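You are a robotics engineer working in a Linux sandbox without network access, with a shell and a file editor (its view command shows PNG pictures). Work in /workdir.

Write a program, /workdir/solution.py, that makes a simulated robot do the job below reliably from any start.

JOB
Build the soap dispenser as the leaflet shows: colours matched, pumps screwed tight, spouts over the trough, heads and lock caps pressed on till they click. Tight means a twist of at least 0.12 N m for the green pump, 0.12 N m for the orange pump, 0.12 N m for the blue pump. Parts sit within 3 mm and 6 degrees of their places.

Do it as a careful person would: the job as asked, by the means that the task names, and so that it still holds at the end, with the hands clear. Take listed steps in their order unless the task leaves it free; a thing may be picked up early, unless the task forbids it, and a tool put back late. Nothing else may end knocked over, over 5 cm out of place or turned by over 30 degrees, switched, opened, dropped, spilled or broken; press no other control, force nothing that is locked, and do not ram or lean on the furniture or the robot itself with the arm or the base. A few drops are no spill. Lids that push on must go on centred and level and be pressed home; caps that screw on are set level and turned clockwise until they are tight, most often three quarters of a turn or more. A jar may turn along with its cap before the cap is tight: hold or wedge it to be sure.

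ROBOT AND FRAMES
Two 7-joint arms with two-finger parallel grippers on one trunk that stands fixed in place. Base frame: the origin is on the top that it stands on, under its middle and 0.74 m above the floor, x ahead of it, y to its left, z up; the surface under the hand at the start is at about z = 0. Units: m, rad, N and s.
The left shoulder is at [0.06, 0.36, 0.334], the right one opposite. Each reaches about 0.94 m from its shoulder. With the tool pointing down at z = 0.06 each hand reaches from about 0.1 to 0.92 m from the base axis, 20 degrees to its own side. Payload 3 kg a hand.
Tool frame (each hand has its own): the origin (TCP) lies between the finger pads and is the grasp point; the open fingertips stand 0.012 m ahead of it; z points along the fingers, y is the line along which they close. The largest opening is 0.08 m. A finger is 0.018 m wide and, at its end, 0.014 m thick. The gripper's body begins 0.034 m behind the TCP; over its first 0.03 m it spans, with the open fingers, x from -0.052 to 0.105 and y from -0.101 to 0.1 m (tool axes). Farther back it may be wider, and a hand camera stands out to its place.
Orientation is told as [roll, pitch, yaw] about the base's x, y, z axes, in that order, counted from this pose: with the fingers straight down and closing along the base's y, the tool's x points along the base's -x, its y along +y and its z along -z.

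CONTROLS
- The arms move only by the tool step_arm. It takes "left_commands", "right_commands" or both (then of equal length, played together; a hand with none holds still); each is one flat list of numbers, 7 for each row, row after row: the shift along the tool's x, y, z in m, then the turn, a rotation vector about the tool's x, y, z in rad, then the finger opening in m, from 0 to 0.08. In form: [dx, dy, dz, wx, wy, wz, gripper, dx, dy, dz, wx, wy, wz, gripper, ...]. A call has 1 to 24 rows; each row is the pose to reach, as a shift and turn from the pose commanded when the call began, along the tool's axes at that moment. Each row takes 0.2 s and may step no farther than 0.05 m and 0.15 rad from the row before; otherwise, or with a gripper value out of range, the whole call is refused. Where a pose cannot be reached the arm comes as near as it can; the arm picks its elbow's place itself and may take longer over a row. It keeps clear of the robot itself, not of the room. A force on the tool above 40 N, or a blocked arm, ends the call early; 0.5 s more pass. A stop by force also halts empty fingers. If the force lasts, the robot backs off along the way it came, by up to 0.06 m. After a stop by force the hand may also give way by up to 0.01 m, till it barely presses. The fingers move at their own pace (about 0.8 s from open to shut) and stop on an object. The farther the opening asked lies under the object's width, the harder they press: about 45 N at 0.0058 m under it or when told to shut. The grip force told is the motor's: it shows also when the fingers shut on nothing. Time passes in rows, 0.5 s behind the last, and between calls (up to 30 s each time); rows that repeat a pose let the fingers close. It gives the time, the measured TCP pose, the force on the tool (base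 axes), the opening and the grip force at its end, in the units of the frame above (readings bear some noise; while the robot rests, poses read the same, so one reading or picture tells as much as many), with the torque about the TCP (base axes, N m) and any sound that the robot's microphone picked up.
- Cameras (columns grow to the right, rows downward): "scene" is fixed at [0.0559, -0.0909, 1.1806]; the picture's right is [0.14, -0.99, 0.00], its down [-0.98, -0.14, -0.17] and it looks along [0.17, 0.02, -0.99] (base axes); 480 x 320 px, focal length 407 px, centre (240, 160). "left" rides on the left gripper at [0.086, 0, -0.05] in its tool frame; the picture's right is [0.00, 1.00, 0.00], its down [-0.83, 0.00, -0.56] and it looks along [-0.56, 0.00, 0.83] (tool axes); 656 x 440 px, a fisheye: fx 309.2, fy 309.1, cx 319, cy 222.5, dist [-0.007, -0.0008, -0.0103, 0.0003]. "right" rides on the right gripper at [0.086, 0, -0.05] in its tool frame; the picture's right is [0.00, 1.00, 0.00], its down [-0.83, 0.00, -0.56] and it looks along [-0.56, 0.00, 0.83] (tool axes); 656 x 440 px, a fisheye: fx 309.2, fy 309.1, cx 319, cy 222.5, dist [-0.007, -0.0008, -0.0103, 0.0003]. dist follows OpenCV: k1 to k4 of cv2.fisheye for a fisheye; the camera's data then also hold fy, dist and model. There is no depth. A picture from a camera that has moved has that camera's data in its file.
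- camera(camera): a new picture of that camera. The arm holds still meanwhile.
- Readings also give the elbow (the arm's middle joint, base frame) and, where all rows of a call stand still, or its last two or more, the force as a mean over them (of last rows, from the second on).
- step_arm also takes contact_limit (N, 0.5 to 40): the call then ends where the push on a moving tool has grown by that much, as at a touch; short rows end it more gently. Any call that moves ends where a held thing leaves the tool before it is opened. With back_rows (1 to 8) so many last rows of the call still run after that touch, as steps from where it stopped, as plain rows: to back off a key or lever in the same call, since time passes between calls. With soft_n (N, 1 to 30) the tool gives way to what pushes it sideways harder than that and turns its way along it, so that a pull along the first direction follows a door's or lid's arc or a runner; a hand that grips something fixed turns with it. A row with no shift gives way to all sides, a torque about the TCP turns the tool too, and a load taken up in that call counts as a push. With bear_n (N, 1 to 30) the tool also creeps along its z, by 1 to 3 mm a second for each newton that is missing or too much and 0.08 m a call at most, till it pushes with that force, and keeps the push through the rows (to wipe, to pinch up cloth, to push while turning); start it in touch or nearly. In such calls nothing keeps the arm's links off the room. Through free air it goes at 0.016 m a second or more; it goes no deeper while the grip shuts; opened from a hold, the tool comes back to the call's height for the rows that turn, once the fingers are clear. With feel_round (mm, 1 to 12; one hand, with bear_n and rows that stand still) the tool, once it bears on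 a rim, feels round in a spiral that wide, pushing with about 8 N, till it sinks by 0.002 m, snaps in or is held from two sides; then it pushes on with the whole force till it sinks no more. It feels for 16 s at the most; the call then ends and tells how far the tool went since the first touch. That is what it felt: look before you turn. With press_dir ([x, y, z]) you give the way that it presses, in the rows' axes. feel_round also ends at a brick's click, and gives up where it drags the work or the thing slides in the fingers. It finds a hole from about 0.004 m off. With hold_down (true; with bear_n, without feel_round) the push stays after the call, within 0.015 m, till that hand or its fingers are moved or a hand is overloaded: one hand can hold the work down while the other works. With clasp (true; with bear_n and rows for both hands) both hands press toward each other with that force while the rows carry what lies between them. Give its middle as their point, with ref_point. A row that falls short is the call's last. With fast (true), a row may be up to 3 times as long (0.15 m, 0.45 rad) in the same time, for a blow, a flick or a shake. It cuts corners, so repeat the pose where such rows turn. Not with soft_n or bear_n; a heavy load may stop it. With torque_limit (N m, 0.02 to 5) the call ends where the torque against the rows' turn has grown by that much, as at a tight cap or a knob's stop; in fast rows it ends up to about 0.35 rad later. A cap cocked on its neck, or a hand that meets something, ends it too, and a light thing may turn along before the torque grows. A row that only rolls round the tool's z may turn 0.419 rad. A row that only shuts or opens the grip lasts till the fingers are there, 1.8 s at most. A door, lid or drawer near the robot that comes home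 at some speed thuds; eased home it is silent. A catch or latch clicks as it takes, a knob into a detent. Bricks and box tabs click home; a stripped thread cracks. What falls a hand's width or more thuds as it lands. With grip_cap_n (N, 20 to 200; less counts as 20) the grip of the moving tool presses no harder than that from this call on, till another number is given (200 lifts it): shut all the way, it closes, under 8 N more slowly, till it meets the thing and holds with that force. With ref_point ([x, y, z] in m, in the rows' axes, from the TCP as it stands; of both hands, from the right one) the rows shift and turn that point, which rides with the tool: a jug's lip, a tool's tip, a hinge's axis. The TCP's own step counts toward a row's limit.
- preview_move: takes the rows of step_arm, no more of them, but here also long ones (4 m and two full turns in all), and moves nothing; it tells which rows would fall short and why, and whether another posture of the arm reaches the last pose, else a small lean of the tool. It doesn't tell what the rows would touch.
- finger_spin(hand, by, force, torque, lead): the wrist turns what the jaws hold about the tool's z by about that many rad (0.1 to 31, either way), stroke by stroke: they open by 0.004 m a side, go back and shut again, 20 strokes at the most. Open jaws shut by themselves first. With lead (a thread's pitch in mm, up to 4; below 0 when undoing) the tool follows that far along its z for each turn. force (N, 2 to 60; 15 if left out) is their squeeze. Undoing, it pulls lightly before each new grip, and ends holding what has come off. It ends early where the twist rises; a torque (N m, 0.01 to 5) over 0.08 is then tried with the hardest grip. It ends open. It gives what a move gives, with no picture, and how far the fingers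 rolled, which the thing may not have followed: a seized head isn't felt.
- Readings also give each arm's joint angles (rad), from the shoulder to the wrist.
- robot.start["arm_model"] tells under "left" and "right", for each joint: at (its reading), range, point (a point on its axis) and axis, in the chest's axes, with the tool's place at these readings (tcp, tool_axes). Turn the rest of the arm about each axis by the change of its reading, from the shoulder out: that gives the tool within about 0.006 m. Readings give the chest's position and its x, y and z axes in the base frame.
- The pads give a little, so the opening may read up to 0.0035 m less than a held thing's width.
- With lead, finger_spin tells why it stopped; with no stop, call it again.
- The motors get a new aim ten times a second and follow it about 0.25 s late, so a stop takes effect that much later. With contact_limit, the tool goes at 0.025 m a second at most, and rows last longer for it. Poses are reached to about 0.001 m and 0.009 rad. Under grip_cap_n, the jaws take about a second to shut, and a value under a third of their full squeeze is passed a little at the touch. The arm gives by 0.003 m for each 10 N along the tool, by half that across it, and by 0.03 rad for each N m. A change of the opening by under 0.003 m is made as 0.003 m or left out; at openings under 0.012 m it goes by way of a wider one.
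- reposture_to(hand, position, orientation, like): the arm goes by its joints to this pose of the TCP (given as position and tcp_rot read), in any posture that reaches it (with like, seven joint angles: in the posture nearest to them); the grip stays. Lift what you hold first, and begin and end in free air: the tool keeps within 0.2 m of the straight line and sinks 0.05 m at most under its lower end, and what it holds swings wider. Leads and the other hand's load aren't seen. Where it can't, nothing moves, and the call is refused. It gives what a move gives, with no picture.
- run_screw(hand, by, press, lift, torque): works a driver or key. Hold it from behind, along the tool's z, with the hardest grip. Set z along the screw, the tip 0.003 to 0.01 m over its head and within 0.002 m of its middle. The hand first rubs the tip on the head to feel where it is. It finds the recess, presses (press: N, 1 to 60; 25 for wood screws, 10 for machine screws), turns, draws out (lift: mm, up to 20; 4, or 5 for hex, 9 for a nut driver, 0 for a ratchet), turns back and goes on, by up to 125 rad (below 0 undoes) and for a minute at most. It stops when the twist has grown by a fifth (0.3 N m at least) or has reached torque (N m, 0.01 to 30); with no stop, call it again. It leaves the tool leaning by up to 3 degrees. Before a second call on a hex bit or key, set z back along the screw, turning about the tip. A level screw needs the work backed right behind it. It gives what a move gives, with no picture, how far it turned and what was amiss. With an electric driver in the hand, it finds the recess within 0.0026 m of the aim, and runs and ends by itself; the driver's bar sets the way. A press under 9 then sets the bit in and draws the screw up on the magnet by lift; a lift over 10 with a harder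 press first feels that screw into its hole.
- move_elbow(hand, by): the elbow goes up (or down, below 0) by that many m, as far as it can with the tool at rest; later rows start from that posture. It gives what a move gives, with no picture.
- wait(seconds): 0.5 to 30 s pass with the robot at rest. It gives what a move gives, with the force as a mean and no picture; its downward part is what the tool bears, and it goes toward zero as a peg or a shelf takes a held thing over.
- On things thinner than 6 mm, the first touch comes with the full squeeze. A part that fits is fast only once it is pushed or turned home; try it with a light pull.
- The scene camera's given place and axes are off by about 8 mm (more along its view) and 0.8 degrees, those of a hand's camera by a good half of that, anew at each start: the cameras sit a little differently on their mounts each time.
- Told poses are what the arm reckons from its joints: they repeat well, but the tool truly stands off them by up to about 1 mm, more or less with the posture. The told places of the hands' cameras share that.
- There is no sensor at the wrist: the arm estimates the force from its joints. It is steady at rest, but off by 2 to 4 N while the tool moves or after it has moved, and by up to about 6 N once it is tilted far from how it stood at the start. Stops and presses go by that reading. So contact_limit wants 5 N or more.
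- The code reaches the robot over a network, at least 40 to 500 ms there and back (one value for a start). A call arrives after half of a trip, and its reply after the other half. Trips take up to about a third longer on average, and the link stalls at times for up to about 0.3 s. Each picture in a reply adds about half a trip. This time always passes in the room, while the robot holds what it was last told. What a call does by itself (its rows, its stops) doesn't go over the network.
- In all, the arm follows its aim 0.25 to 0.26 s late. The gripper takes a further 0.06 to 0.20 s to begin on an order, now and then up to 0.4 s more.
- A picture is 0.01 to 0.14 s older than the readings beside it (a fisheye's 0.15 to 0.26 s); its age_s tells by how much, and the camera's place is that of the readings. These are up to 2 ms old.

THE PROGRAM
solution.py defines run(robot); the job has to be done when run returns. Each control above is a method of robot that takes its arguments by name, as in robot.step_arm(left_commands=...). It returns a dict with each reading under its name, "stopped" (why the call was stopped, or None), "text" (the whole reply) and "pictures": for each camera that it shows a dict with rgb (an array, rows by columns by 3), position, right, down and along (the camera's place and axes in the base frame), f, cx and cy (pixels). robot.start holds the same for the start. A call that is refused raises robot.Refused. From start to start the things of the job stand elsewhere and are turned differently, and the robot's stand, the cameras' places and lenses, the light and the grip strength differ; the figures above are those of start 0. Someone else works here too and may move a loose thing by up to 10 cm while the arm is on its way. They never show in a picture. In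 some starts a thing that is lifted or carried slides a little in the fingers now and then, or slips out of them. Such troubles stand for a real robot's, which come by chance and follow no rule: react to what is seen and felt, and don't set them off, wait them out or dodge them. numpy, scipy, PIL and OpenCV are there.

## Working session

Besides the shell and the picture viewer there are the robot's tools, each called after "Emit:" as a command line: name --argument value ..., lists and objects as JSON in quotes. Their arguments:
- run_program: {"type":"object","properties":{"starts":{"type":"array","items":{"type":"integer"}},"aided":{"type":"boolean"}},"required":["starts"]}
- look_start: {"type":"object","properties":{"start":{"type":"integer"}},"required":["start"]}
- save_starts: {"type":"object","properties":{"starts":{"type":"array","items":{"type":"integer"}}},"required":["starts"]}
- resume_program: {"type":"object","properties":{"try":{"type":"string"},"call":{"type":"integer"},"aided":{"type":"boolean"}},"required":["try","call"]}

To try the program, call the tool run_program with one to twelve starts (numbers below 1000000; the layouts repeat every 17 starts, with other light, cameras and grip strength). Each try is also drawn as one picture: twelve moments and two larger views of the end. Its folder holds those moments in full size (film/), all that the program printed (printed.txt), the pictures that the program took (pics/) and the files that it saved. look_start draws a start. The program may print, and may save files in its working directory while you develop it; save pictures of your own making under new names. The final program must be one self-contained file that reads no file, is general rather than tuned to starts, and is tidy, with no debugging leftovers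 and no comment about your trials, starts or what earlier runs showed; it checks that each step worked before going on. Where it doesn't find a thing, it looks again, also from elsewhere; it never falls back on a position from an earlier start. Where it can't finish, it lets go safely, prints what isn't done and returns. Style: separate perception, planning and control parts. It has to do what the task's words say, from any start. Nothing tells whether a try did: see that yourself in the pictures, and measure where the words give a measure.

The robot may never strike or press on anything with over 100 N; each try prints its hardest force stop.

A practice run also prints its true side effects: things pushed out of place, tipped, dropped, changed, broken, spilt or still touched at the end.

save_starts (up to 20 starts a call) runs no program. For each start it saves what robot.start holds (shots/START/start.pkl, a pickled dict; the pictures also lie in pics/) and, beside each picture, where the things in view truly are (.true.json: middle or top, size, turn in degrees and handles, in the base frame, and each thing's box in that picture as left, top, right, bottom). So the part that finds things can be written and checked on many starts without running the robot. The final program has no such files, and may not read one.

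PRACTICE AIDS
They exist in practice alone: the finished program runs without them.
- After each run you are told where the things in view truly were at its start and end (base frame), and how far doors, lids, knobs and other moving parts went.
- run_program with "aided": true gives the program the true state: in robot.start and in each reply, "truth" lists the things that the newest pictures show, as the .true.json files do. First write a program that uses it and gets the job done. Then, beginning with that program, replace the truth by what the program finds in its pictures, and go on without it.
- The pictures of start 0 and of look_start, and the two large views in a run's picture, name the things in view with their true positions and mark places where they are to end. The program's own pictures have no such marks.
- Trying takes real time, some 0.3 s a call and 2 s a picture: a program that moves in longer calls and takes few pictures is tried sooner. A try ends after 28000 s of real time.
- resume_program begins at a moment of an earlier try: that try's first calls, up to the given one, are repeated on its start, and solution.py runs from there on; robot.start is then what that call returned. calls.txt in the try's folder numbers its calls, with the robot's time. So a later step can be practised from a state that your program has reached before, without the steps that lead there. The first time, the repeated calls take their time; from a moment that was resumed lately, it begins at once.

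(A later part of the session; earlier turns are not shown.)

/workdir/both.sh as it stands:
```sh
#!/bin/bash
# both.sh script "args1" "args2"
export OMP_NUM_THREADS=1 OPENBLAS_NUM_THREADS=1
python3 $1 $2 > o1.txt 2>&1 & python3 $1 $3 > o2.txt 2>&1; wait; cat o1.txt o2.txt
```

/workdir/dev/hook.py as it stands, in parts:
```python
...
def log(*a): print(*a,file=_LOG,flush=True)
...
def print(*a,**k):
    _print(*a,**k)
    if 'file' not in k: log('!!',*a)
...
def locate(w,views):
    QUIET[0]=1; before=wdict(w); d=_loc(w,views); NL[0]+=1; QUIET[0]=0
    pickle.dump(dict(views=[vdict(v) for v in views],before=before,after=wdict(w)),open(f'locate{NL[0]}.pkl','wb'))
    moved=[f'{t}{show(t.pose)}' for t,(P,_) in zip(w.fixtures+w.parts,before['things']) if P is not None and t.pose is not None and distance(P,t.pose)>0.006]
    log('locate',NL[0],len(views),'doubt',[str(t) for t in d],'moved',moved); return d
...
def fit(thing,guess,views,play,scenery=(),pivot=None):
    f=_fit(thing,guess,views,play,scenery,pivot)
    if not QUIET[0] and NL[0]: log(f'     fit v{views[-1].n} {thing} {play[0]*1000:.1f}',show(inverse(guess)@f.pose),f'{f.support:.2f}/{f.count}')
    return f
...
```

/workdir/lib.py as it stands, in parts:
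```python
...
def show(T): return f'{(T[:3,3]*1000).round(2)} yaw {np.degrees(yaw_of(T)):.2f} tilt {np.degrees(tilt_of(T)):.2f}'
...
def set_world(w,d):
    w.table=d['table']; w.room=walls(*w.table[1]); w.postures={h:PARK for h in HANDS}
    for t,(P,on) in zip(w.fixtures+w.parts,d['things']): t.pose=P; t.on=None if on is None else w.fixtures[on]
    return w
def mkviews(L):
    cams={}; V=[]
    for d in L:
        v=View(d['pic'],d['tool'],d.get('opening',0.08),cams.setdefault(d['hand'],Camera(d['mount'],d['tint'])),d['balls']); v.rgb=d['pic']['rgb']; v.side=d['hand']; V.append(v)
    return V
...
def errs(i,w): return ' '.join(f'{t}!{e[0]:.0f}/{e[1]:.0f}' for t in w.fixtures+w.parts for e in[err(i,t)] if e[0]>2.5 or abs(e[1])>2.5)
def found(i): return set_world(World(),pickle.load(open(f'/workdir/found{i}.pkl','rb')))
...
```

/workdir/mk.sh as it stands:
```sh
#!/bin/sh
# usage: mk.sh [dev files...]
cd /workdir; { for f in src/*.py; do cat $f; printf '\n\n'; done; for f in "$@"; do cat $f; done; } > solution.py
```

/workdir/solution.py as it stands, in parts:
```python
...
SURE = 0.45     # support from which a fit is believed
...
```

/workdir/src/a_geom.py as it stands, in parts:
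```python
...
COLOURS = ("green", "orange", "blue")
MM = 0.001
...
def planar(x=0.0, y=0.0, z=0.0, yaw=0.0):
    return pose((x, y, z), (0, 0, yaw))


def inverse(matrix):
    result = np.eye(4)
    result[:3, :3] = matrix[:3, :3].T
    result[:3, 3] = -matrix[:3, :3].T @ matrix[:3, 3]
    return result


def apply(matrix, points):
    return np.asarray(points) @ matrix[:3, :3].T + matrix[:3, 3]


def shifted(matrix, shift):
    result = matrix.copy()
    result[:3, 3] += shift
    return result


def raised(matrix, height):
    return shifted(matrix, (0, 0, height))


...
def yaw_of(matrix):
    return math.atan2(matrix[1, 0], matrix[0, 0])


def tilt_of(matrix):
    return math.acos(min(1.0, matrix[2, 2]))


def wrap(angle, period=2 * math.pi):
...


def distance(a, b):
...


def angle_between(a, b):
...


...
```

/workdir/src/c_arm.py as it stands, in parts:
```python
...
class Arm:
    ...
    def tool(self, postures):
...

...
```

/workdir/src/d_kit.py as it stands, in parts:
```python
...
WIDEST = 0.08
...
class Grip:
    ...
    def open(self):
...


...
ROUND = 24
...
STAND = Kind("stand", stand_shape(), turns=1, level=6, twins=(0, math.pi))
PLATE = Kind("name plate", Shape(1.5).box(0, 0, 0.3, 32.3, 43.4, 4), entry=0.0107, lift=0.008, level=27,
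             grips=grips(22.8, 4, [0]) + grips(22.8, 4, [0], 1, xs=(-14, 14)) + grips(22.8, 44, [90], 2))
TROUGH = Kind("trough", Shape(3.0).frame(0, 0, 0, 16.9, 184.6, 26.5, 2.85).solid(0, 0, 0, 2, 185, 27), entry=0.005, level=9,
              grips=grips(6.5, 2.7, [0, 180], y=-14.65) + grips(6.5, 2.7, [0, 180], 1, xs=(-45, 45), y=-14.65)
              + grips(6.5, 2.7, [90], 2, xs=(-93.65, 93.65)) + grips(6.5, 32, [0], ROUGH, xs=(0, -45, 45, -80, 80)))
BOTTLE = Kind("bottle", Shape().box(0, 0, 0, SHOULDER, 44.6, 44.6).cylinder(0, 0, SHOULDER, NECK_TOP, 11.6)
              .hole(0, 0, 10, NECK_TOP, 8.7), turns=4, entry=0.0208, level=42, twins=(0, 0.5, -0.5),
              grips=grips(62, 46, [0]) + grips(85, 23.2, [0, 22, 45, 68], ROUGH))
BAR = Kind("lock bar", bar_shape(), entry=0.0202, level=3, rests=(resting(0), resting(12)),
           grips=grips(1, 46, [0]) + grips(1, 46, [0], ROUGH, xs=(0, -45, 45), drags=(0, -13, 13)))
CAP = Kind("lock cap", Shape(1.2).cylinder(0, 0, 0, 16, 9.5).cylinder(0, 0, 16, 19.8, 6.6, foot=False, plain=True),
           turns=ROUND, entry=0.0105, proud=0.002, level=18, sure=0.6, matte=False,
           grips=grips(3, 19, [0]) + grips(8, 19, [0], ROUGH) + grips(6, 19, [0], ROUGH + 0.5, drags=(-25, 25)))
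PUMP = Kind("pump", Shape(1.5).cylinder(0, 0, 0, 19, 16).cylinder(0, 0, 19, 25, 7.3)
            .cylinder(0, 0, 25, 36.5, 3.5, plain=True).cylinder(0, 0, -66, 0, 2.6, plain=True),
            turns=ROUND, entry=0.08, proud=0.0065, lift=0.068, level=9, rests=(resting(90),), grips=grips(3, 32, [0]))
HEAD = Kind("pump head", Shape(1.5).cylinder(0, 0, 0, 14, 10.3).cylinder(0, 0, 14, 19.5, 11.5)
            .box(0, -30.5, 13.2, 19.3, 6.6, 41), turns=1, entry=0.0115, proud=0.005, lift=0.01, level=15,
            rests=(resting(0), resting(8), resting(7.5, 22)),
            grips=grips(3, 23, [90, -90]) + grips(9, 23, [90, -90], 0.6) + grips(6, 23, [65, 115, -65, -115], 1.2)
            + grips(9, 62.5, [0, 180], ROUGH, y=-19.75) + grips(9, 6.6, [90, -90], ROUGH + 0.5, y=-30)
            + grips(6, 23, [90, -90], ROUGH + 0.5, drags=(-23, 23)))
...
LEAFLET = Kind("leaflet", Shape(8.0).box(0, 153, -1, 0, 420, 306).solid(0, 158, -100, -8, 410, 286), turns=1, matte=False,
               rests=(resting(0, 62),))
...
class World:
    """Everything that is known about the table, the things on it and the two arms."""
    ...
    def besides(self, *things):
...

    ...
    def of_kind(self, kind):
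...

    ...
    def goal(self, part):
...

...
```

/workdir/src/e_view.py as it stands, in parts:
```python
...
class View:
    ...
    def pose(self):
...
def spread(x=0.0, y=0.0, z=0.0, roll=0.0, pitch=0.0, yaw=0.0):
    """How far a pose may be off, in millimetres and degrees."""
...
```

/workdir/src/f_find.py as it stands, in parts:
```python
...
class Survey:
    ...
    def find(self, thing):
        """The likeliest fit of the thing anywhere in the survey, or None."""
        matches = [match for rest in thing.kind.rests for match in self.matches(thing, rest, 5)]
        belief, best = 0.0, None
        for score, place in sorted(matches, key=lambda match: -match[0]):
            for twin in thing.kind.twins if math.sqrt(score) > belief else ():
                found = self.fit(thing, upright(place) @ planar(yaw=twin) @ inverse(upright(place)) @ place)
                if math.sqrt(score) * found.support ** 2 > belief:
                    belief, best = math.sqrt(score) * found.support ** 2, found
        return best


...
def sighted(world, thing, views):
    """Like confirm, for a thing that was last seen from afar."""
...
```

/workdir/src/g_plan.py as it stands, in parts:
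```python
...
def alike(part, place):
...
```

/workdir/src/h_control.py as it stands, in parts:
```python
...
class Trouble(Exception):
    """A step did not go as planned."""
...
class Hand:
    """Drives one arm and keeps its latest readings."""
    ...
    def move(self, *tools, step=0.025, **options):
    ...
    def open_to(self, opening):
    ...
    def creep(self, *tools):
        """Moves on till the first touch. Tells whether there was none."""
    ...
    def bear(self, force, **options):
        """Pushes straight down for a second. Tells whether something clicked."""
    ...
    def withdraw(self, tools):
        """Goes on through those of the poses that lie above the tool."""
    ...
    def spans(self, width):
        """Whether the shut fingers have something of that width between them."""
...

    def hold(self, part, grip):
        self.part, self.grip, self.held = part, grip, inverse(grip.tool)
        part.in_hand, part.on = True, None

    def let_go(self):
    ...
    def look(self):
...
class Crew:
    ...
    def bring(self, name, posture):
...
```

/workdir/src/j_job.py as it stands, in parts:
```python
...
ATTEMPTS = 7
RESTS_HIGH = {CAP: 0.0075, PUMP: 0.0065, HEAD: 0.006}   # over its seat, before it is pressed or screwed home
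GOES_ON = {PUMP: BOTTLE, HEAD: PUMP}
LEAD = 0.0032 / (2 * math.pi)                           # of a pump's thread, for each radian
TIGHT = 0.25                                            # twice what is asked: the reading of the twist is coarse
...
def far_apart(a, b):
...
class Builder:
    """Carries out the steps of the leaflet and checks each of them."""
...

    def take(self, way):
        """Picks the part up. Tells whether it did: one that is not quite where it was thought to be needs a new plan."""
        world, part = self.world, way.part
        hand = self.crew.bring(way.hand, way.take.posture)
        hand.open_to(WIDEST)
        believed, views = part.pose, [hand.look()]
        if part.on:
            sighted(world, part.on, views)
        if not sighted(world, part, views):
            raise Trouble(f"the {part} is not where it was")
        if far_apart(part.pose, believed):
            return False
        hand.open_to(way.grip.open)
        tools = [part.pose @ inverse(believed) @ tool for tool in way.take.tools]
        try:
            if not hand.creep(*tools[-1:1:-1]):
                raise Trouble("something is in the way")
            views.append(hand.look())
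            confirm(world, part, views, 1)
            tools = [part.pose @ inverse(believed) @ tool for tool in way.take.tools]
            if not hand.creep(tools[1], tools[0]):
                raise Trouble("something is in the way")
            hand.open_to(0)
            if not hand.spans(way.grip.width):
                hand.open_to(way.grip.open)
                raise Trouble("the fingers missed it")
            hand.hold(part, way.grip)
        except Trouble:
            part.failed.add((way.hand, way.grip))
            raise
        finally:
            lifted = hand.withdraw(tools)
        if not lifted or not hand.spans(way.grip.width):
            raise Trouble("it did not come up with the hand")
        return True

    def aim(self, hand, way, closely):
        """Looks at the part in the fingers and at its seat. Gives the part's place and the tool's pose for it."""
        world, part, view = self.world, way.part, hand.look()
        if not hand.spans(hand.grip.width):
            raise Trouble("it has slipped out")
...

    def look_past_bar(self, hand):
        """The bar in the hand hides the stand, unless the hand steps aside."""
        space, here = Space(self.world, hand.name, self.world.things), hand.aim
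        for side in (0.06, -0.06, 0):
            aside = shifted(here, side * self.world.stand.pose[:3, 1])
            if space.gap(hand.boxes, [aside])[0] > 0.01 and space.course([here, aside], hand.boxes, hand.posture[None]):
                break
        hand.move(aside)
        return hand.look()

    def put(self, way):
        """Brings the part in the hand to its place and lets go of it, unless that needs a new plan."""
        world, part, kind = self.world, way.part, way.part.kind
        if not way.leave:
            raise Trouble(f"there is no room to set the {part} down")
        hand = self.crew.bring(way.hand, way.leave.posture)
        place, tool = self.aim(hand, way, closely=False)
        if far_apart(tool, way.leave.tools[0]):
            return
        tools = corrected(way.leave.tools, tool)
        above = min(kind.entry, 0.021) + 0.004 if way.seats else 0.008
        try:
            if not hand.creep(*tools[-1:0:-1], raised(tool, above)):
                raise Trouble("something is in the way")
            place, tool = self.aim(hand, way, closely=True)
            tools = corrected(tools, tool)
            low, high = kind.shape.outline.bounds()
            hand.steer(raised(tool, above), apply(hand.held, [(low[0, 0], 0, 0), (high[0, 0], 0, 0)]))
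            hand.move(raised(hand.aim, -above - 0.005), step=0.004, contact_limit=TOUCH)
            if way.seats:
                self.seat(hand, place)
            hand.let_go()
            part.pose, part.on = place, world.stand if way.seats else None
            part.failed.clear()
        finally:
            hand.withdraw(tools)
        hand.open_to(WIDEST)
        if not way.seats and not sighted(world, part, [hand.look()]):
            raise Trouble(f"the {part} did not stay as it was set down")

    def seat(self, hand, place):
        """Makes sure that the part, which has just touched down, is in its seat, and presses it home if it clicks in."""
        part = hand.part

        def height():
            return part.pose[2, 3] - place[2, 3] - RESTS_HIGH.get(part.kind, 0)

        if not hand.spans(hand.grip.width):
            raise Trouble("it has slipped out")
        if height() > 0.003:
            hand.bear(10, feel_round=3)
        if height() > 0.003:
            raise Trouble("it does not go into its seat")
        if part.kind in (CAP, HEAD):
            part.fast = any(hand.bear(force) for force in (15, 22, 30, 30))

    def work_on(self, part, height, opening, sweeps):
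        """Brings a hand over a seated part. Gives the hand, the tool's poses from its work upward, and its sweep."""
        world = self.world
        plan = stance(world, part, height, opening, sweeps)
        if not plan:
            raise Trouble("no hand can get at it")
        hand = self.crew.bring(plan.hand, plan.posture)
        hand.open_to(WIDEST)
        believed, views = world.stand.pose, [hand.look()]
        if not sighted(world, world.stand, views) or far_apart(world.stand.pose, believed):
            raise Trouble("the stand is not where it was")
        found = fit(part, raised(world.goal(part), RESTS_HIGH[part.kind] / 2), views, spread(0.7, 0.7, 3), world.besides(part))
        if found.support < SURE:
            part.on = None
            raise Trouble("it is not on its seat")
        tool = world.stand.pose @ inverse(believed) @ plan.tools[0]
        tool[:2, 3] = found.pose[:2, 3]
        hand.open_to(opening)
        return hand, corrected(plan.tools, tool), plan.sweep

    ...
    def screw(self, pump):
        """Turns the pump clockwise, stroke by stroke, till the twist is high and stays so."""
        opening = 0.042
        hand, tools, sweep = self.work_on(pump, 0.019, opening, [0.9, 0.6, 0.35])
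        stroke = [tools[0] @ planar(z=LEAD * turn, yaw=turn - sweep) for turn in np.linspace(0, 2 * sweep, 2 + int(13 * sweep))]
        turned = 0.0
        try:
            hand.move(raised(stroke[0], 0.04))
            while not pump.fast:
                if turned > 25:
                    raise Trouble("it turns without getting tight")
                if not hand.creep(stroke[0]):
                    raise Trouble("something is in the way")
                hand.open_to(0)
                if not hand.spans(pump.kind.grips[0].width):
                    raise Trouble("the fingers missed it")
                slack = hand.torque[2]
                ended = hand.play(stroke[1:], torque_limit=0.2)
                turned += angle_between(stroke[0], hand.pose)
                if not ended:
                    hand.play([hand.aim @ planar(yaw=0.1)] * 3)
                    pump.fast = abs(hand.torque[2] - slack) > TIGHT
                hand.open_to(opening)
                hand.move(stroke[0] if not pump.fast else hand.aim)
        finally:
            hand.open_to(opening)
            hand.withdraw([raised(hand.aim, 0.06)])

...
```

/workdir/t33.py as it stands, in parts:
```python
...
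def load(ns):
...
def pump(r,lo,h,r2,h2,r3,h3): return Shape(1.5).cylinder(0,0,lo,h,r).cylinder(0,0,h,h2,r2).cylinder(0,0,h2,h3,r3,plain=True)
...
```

```bash
cd /workdir; python - <<'E'
import json,glob
N={}
for f in glob.glob('shots/*/pics/*.true.json'):
    for t in json.load(open(f))['things']: N.setdefault(t['name'],t)
for k,t in N.items(): print(k,{a:b for a,b in t.items() if a not in('name','box')})
E
grep -n "feel_round\|sank" runs/026_start5/calls.txt | head; cat lay.py | head -40
```

```text
dispenser stand {'centre': [0.282, -0.279, 0.054], 'size': [0.252, 0.121, 0.107], 'yaw': -93.0, 'tilt': 0, 'foot_top_z': [0.0, 0.107]}
green square bottle {'centre': [0.531, 0.056, 0.051], 'size': [0.046, 0.046, 0.102], 'yaw': -139.0, 'tilt': 0, 'foot_top_z': [0.0, 0.102]}
green name plate {'centre': [0.115, -0.149, 0.022], 'size': [0.044, 0.004, 0.032], 'yaw': -93.0, 'tilt': 0, 'foot_top_z': [0.006, 0.038]}
orange square bottle {'centre': [0.361, -0.09, 0.051], 'size': [0.046, 0.046, 0.102], 'yaw': 174.0, 'tilt': 0, 'foot_top_z': [0.0, 0.102]}
orange name plate {'centre': [0.118, -0.079, 0.022], 'size': [0.044, 0.004, 0.032], 'yaw': -93.0, 'tilt': 0, 'foot_top_z': [0.006, 0.038]}
blue square bottle {'centre': [0.358, 0.2, 0.051], 'size': [0.046, 0.046, 0.102], 'yaw': -36.0, 'tilt': 0, 'foot_top_z': [0.0, 0.102]}
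blue name plate {'centre': [0.122, -0.009, 0.022], 'size': [0.044, 0.004, 0.032], 'yaw': -93.0, 'tilt': 0, 'foot_top_z': [0.006, 0.038]}
lock bar {'centre': [0.441, -0.24, 0.015], 'size': [0.248, 0.046, 0.006], 'yaw': -93.0, 'tilt': 0, 'foot_top_z': [0.012, 0.018]}
drip trough {'centre': [0.273, -0.006, 0.009], 'size': [0.19, 0.032, 0.017], 'yaw': -86.0, 'tilt': 0, 'foot_top_z': [0.0, 0.017]}
green pump {'centre': [0.413, -0.576, 0.076], 'size': [0.032, 0.032, 0.103], 'yaw': -88.0, 'tilt': 0, 'foot_top_z': [0.024, 0.127]}
green pump head {'centre': [0.154, -0.658, 0.01], 'size': [0.023, 0.064, 0.02], 'yaw': 154.0, 'tilt': 0, 'foot_top_z': [0.0, 0.02]}
orange pump {'centre': [0.408, -0.437, 0.076], 'size': [0.032, 0.032, 0.103], 'yaw': -88.0, 'tilt': 0, 'foot_top_z': [0.024, 0.127]}
orange pump head {'centre': [0.188, -0.58, 0.01], 'size': [0.023, 0.064, 0.02], 'yaw': 87.0, 'tilt': 0, 'foot_top_z': [0.0, 0.02]}
blue pump {'centre': [0.411, -0.507, 0.076], 'size': [0.032, 0.032, 0.103], 'yaw': -88.0, 'tilt': 0, 'foot_top_z': [0.024, 0.127]}
blue pump head {'centre': [0.139, -0.465, 0.01], 'size': [0.023, 0.064, 0.02], 'yaw': -23.0, 'tilt': 0, 'foot_top_z': [0.0, 0.02]}
lock cap {'centre': [0.337, 0.01, 0.01], 'size': [0.019, 0.019, 0.019], 'yaw': 163.0, 'tilt': 0, 'foot_top_z': [0.0, 0.019]}
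from lib import *
import json
from ortho import rundir
KN={'dispenser stand':STAND,'square bottle':BOTTLE,'name plate':PLATE,'lock bar':BAR,'drip trough':TROUGH,'pump':PUMP,'pump head':HEAD,'lock cap':CAP}
def thing_of(t):
    n=t['name']; col=n.split()[0] if n.split()[0] in COLOURS else ''
    K=KN.get(n[len(col):].strip())
    if K is None: return None
    P=planar(*t['centre'],np.radians(t['yaw']))
    if K is HEAD: P=P@pose(turn=(np.radians(t['tilt']),0,0))@planar(0,0.0205,-0.01)
    elif K is PUMP: P[2,3]=0.09
    else: P[2,3]=t['foot_top_z'][0]
    return Thing(K,col,pose=P)
def layout(i):
    L=[]
    for f in glob.glob(f'{rundir(i)}/*.pkl'):
        L+=pickle.load(open(f,'rb')).get('truth') or []
    for f in glob.glob(f'shots/{i}/pics/*.true.json'): L+=json.load(open(f))['things']
    out={}
    for t in L:
        th=thing_of(t)
        if th: out[t['name']+(str(t['centre']) if th.kind is CAP else '')]=th
    return list(out.values())
if __name__=='__main__':
    Ls=[[(t.kind.name,t.colour,t.pose) for t in layout(i)] for i in range(17)]; pickle.dump(Ls,open('layouts.pkl','wb'))
    print([sum(k=='lock cap' for k,_,_ in L) for L in Ls],[len(L) for L in Ls])
```

```bash
cd /workdir; python - <<'E'
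def sub(f,a,b):
    s=open(f).read(); assert s.count(a)==1,(f,a,s.count(a)); open(f,'w').write(s.replace(a,b))
f='src/j_job.py'
sub(f,'RESTS_HIGH = {CAP: 0.0075, PUMP: 0.0065, HEAD: 0.006}   # over its seat, before it is pressed or screwed home\n','')
sub(f,'''            views.append(hand.look())
            confirm(world, part, views, 1)
''','''            views.append(hand.look())
            if not confirm(world, part, views[1:], 1):
                return self.lose_sight(part)
            confirm(world, part, views, 1)
''')
s=open(f).read()
s=s[:s.index('    def take(')]+'''    def take(self, way):
        """Picks the part up. Tells whether it did: one that is not quite where it was thought to be needs a new plan."""
        world, part = self.world, way.part
        hand = self.crew.bring(way.hand, way.take.posture)
        hand.open_to(WIDEST)
        believed, views = part.pose, [hand.look()]
        if part.on:
            sighted(world, part.on, views)
        if not sighted(world, part, views):
            raise Trouble(f"the {part} is not where it was")
        if far_apart(part.pose, believed):
            return False
        hand.open_to(way.grip.open)
        tools = [part.pose @ inverse(believed) @ tool for tool in way.take.tools]
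        try:
            if not hand.creep(*tools[-1:1:-1]):
                raise Trouble("something is in the way")
            views.append(hand.look())
            if not confirm(world, part, views, 1):
                raise Trouble(f"the {part} is not where it was")
            tools = [part.pose @ inverse(believed) @ tool for tool in way.take.tools]
            if not hand.creep(tools[1], tools[0]):
                raise Trouble("something is in the way")
            if not hand.close_on(part, way.grip):
                hand.open_to(way.grip.open)
                raise Trouble("the fingers missed it")
        except Trouble:
            part.failed.add((way.hand, way.grip))
            raise
        finally:
            lifted = hand.withdraw(tools)
        if not lifted or not hand.spans(way.grip.width):
            raise Trouble("it did not come up with the hand")
        return True

    def aim(self, hand, way, closely):
        """Looks at the part in the fingers and at its seat. Gives the part's place and the tool's pose for it."""
        world, part, view = self.world, way.part, hand.look()
        if not hand.spans(hand.grip.width):
            raise Trouble("it has slipped out")
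        hand.held = fit_in_hand(world, part, hand.held, view).pose
        place = way.leave.place
        if way.seats:
            if not (confirm(world, world.stand, [view], 1) if closely else
                    sighted(world, world.stand, [self.look_past_bar(hand) if part.kind is BAR else view])):
                raise Trouble("the stand is not where it was")
            place = min(alike(part, world.goal(part)), key=lambda goal: angle_between(goal, way.leave.place))
            if closely and part.kind in GOES_ON:
                below = world.part(GOES_ON[part.kind], part.colour)
                confirm(world, below, [view], 0.7)
                place[:2, 3] = below.pose[:2, 3]
        return place, place @ inverse(hand.held)

'''+s[s.index('    def look_past_bar'):]
open(f,'w').write(s)
sub(f,'''            if not hand.creep(*tools[-1:0:-1], raised(tool, above)):
                raise Trouble("something is in the way")
''','''            if not hand.creep(*tools[-1:0:-1], raised(tool, above)):
                above = hand.pose[2, 3] - tool[2, 3] + 0.004
                if above > kind.entry + 0.016 or not hand.move(raised(tool, above)):
                    raise Trouble("something is in the way")
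''')
sub(f,'''            return part.pose[2, 3] - place[2, 3] - RESTS_HIGH.get(part.kind, 0)
''','''            return part.pose[2, 3] - part.seat[2, 3] - part.kind.proud
''')
sub(f,'''        if height() > 0.003:
            hand.bear(10, feel_round=3)
        if height() > 0.003:
            raise Trouble("it does not go into its seat")
''','''        rim = min(part.kind.entry - part.kind.proud, 0.012) - 0.0012
        if height() > min(0.003, 0.6 * rim):
            hand.bear(10, feel_round=4)
            if height() > 0.6 * rim:
                raise Trouble("it does not go into its seat")
''')
sub(f,'''        found = fit(part, raised(world.goal(part), RESTS_HIGH[part.kind] / 2), views, spread(0.7, 0.7, 3), world.besides(part))
        if found.support < SURE:''','''        found = fit(part, raised(world.goal(part), part.kind.proud / 2), views, spread(0.7, 0.7, 3), world.besides(part))
        if found.support < LIKELY:''')
sub(f,'''                    pump.fast = abs(hand.torque[2] - slack) > TIGHT''','''                    pump.fast = hand.torque[2] - slack > TIGHT''')
sub(f,'''            part.pose, part.on = place, world.stand if way.seats else None
''','''            part.pose, part.on = place, world.stand if way.seats else None
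''')
f='src/h_control.py'
sub(f,'''    def hold(self, part, grip):
        self.part, self.grip, self.held = part, grip, inverse(grip.tool)
        part.in_hand, part.on = True, None
''','''    def close_on(self, part, grip):
        """Shuts the fingers, which centre and square the part between them. Tells whether they hold it."""
        self.open_to(0)
        if self.spans(grip.width):
            lying = inverse(self.pose) @ part.pose
            held = shifted(inverse(grip.tool), (lying[:3, 3] - inverse(grip.tool)[:3, 3]) * (1, 0, 1))
            self.part, self.grip, self.held = part, grip, held if distance(held, inverse(grip.tool)) < 3 * MM else inverse(grip.tool)
            part.in_hand, part.on = True, None
        return part.in_hand
''')
E
cat >> dev/hook.py <<'E'

# ---- truth logging (aided tries only)
KN={'dispenser stand':STAND,'square bottle':BOTTLE,'name plate':PLATE,'lock bar':BAR,'drip trough':TROUGH,'pump':PUMP,'pump head':HEAD,'lock cap':CAP}
MID={STAND:(0,0,.0535),BOTTLE:(0,0,.051),PLATE:(0,0,.016),BAR:(0,0,.003),TROUGH:(0,0,.0085),PUMP:(0,0,-.0146),HEAD:(0,-.0205,.01),CAP:(0,0,.0097)}
TRUTH=[None]; SEEN={}
def truth_of(th):
    best=None
    for t in TRUTH[0] or []:
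        n=t['name']; col=n.split()[0] if n.split()[0] in COLOURS else ''
        if KN.get(n[len(col):].strip()) is th.kind and col==th.colour:
            e=np.array(t['centre'])-apply(th.pose,MID[th.kind])
            if best is None or np.linalg.norm(e)<np.linalg.norm(best[0]): best=(e,t)
    return best
def tline(th):
    b=truth_of(th)
    if not b: return ''
    e,t=b; return f" T{(e@th.pose[:3,:3]*1000).round(1).tolist()} yaw{np.degrees(wrap(np.radians(t['yaw'])-yaw_of(th.pose),2*math.pi/th.kind.turns)) if th.kind.turns!=ROUND else 0:.1f} tilt{t['tilt']}/{np.degrees(tilt_of(th.pose)):.0f}"
class Spy:
    def __init__(s,r): s._r=r
    def __getattr__(s,k): return getattr(s._r,k)
    def camera(s,**k):
        r=s._r.camera(**k); TRUTH[0]=r.get('truth')
        for t in TRUTH[0] or []:
            old=SEEN.get(t['name']); c=np.array(t['centre']); SEEN[t['name']]=(c,t['yaw'],t['tilt'])
            held=any(p.in_hand and t['name'].startswith(p.colour) and KN.get(t['name'][len(p.colour):].strip()) is p.kind for p in W[0].parts)
            if held: SEEN[t['name']]=None
            elif old and t['name']!='lock cap' and (np.linalg.norm(c-old[0])>0.0035 or abs(t['tilt']-old[2])>4): log(f"   ** v{NV[0]+1} {t['name']} {old[0]} -> {c} yaw {old[1]}->{t['yaw']} tilt {t['tilt']}")
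        return r
W=[None]
_bi=Builder.__init__
def _bi2(s,robot): _bi(s,Spy(robot)); W[0]=s.world
Builder.__init__=_bi2
_fih=fit_in_hand
def fit_in_hand(world,part,held,view):
    f=_fih(world,part,held,view); log(f'   hand v{view.n} before{tline(replace(part,pose=view.tool@held))} after{tline(replace(part,pose=view.tool@f.pose))} d={show(inverse(held)@f.pose)}'); return f
_vd=vdict
def vdict(v): return dict(_vd(v),truth=TRUTH[0])
_cf=confirm
def confirm(world,thing,views,shift):
    r=_cf(world,thing,views,shift)
    if shift<=1 and thing.kind in MID: log(f'       {thing} {r}{tline(thing)}')
    return r
_pl=Hand.play
def _pl2(s,tools,**o):
    t0=s.torque[2]; r=_pl(s,tools,**o)
    if 'feel_round' in o: log('     feel:',s.text[:400].replace('\n',' '))
    if len(tools)==3 and tools[0] is tools[1]: log(f'     test Tz {t0:.2f} -> {s.torque[2]:.2f} lag {angle_between(s.pose,tools[0]):.3f} z={s.pose[2,3]*1000:.1f}')
    if 'torque_limit' in o: log(f'     stroke {r} Tz {t0:.2f} -> {s.torque[2]:.2f} Fz {s.force[2]} z={s.pose[2,3]*1000:.1f} w={s.width}')
    return r
Hand.play=_pl2
E
cat > t40.py <<'E'
from lib import *
for run in sys.argv[1:]:
    i=int(run.split('start')[1]); d=pickle.load(open(f'{run}/locate1.pkl','rb')); V=mkviews(d['views']); w=set_world(World(),d['before']); t=time.time()
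    w.leaflet.pose=planar(*w.leaflet.pose[:2,3],0,yaw_of(w.leaflet.pose))@LEAFLET.rests[0]
    D=locate(w,V); print(run,[str(x) for x in D],errs(i,w),[(c.pose[:2,3]*1000).round().tolist() for c in w.of_kind(CAP) if c.pose is not None],show(w.leaflet.pose),round(time.time()-t),flush=True)
E
./both.sh t40.py "runs/022_start6 runs/022_start30 runs/022_start26 runs/022_start27 runs/026_start0" "runs/022_start28 runs/022_start29 runs/022_start31 runs/022_start32 runs/022_start33 runs/026_start5"; grep -n "SURE\|RESTS_HIGH" src/*.py
```

```text
runs/022_start6 []  [[436.0, 492.0], [116.0, 469.0]] [548.49 385.64   2.37] yaw -89.78 tilt 61.31 33
runs/022_start30 []  [[186.0, 207.0], [69.0, 60.0]] [527.03 118.16   1.31] yaw -90.40 tilt 61.70 34
runs/022_start26 [] green bottle!1/-3 lock cap!312/0 [[167.0, 610.0], [389.0, 389.0]] [528.53 197.36   3.08] yaw -92.98 tilt 62.06 32
runs/022_start27 [] green bottle!1/3 lock cap!146/0 [[204.0, -180.0], [243.0, -320.0]] [ 541.96 -150.76    1.98] yaw -89.91 tilt 61.74 36
runs/026_start0 ['orange bottle', 'blue bottle'] green name plate!3/-0 orange name plate!3/-0 blue name plate!3/-0 blue bottle!8/24 lock cap!250/0 [[260.0, 46.0], [96.0, -142.0]] [ 529.06 -178.82    2.9 ] yaw -90.90 tilt 61.37 36
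runs/022_start28 [] lock cap!69/0 orange pump head!3/-2 [[196.0, -37.0], [227.0, -98.0]] [ 519.06 -172.92    2.75] yaw -88.98 tilt 61.16 33
runs/022_start29 [] blue bottle!1/-3 lock cap!296/0 [[168.0, -423.0], [461.0, -381.0]] [ 550.04 -247.9     0.92] yaw -90.20 tilt 60.88 33
runs/022_start31 [] lock cap!451/0 [[230.0, 321.0], [323.0, -119.0]] [521.77 129.58   3.02] yaw -94.45 tilt 61.51 33
runs/022_start32 [] green name plate!3/-0 orange name plate!3/-0 blue name plate!3/-0 blue bottle!1/3 [[111.0, -13.0], [225.0, -6.0]] [532.95 -41.27   1.7 ] yaw -88.86 tilt 61.51 34
runs/022_start33 [] blue bottle!1/4 lock cap!153/0 [[214.0, 333.0], [113.0, 218.0]] [532.61 257.95   0.86] yaw -90.73 tilt 61.38 35
runs/026_start5 ['orange bottle'] lock cap!383/0 [[161.0, 87.0], [395.0, -215.0]] [525.63 -47.66   1.66] yaw -90.59 tilt 61.54 36
```

```bash
cd /workdir; sed -i 's/if math.sqrt(score) > belief else ()/if 0.6 * math.sqrt(score) > belief else ()/' src/f_find.py; ./mk.sh dev/hook.py; python -c "import solution"; rm -f log.txt
```

```text
(no output)
```

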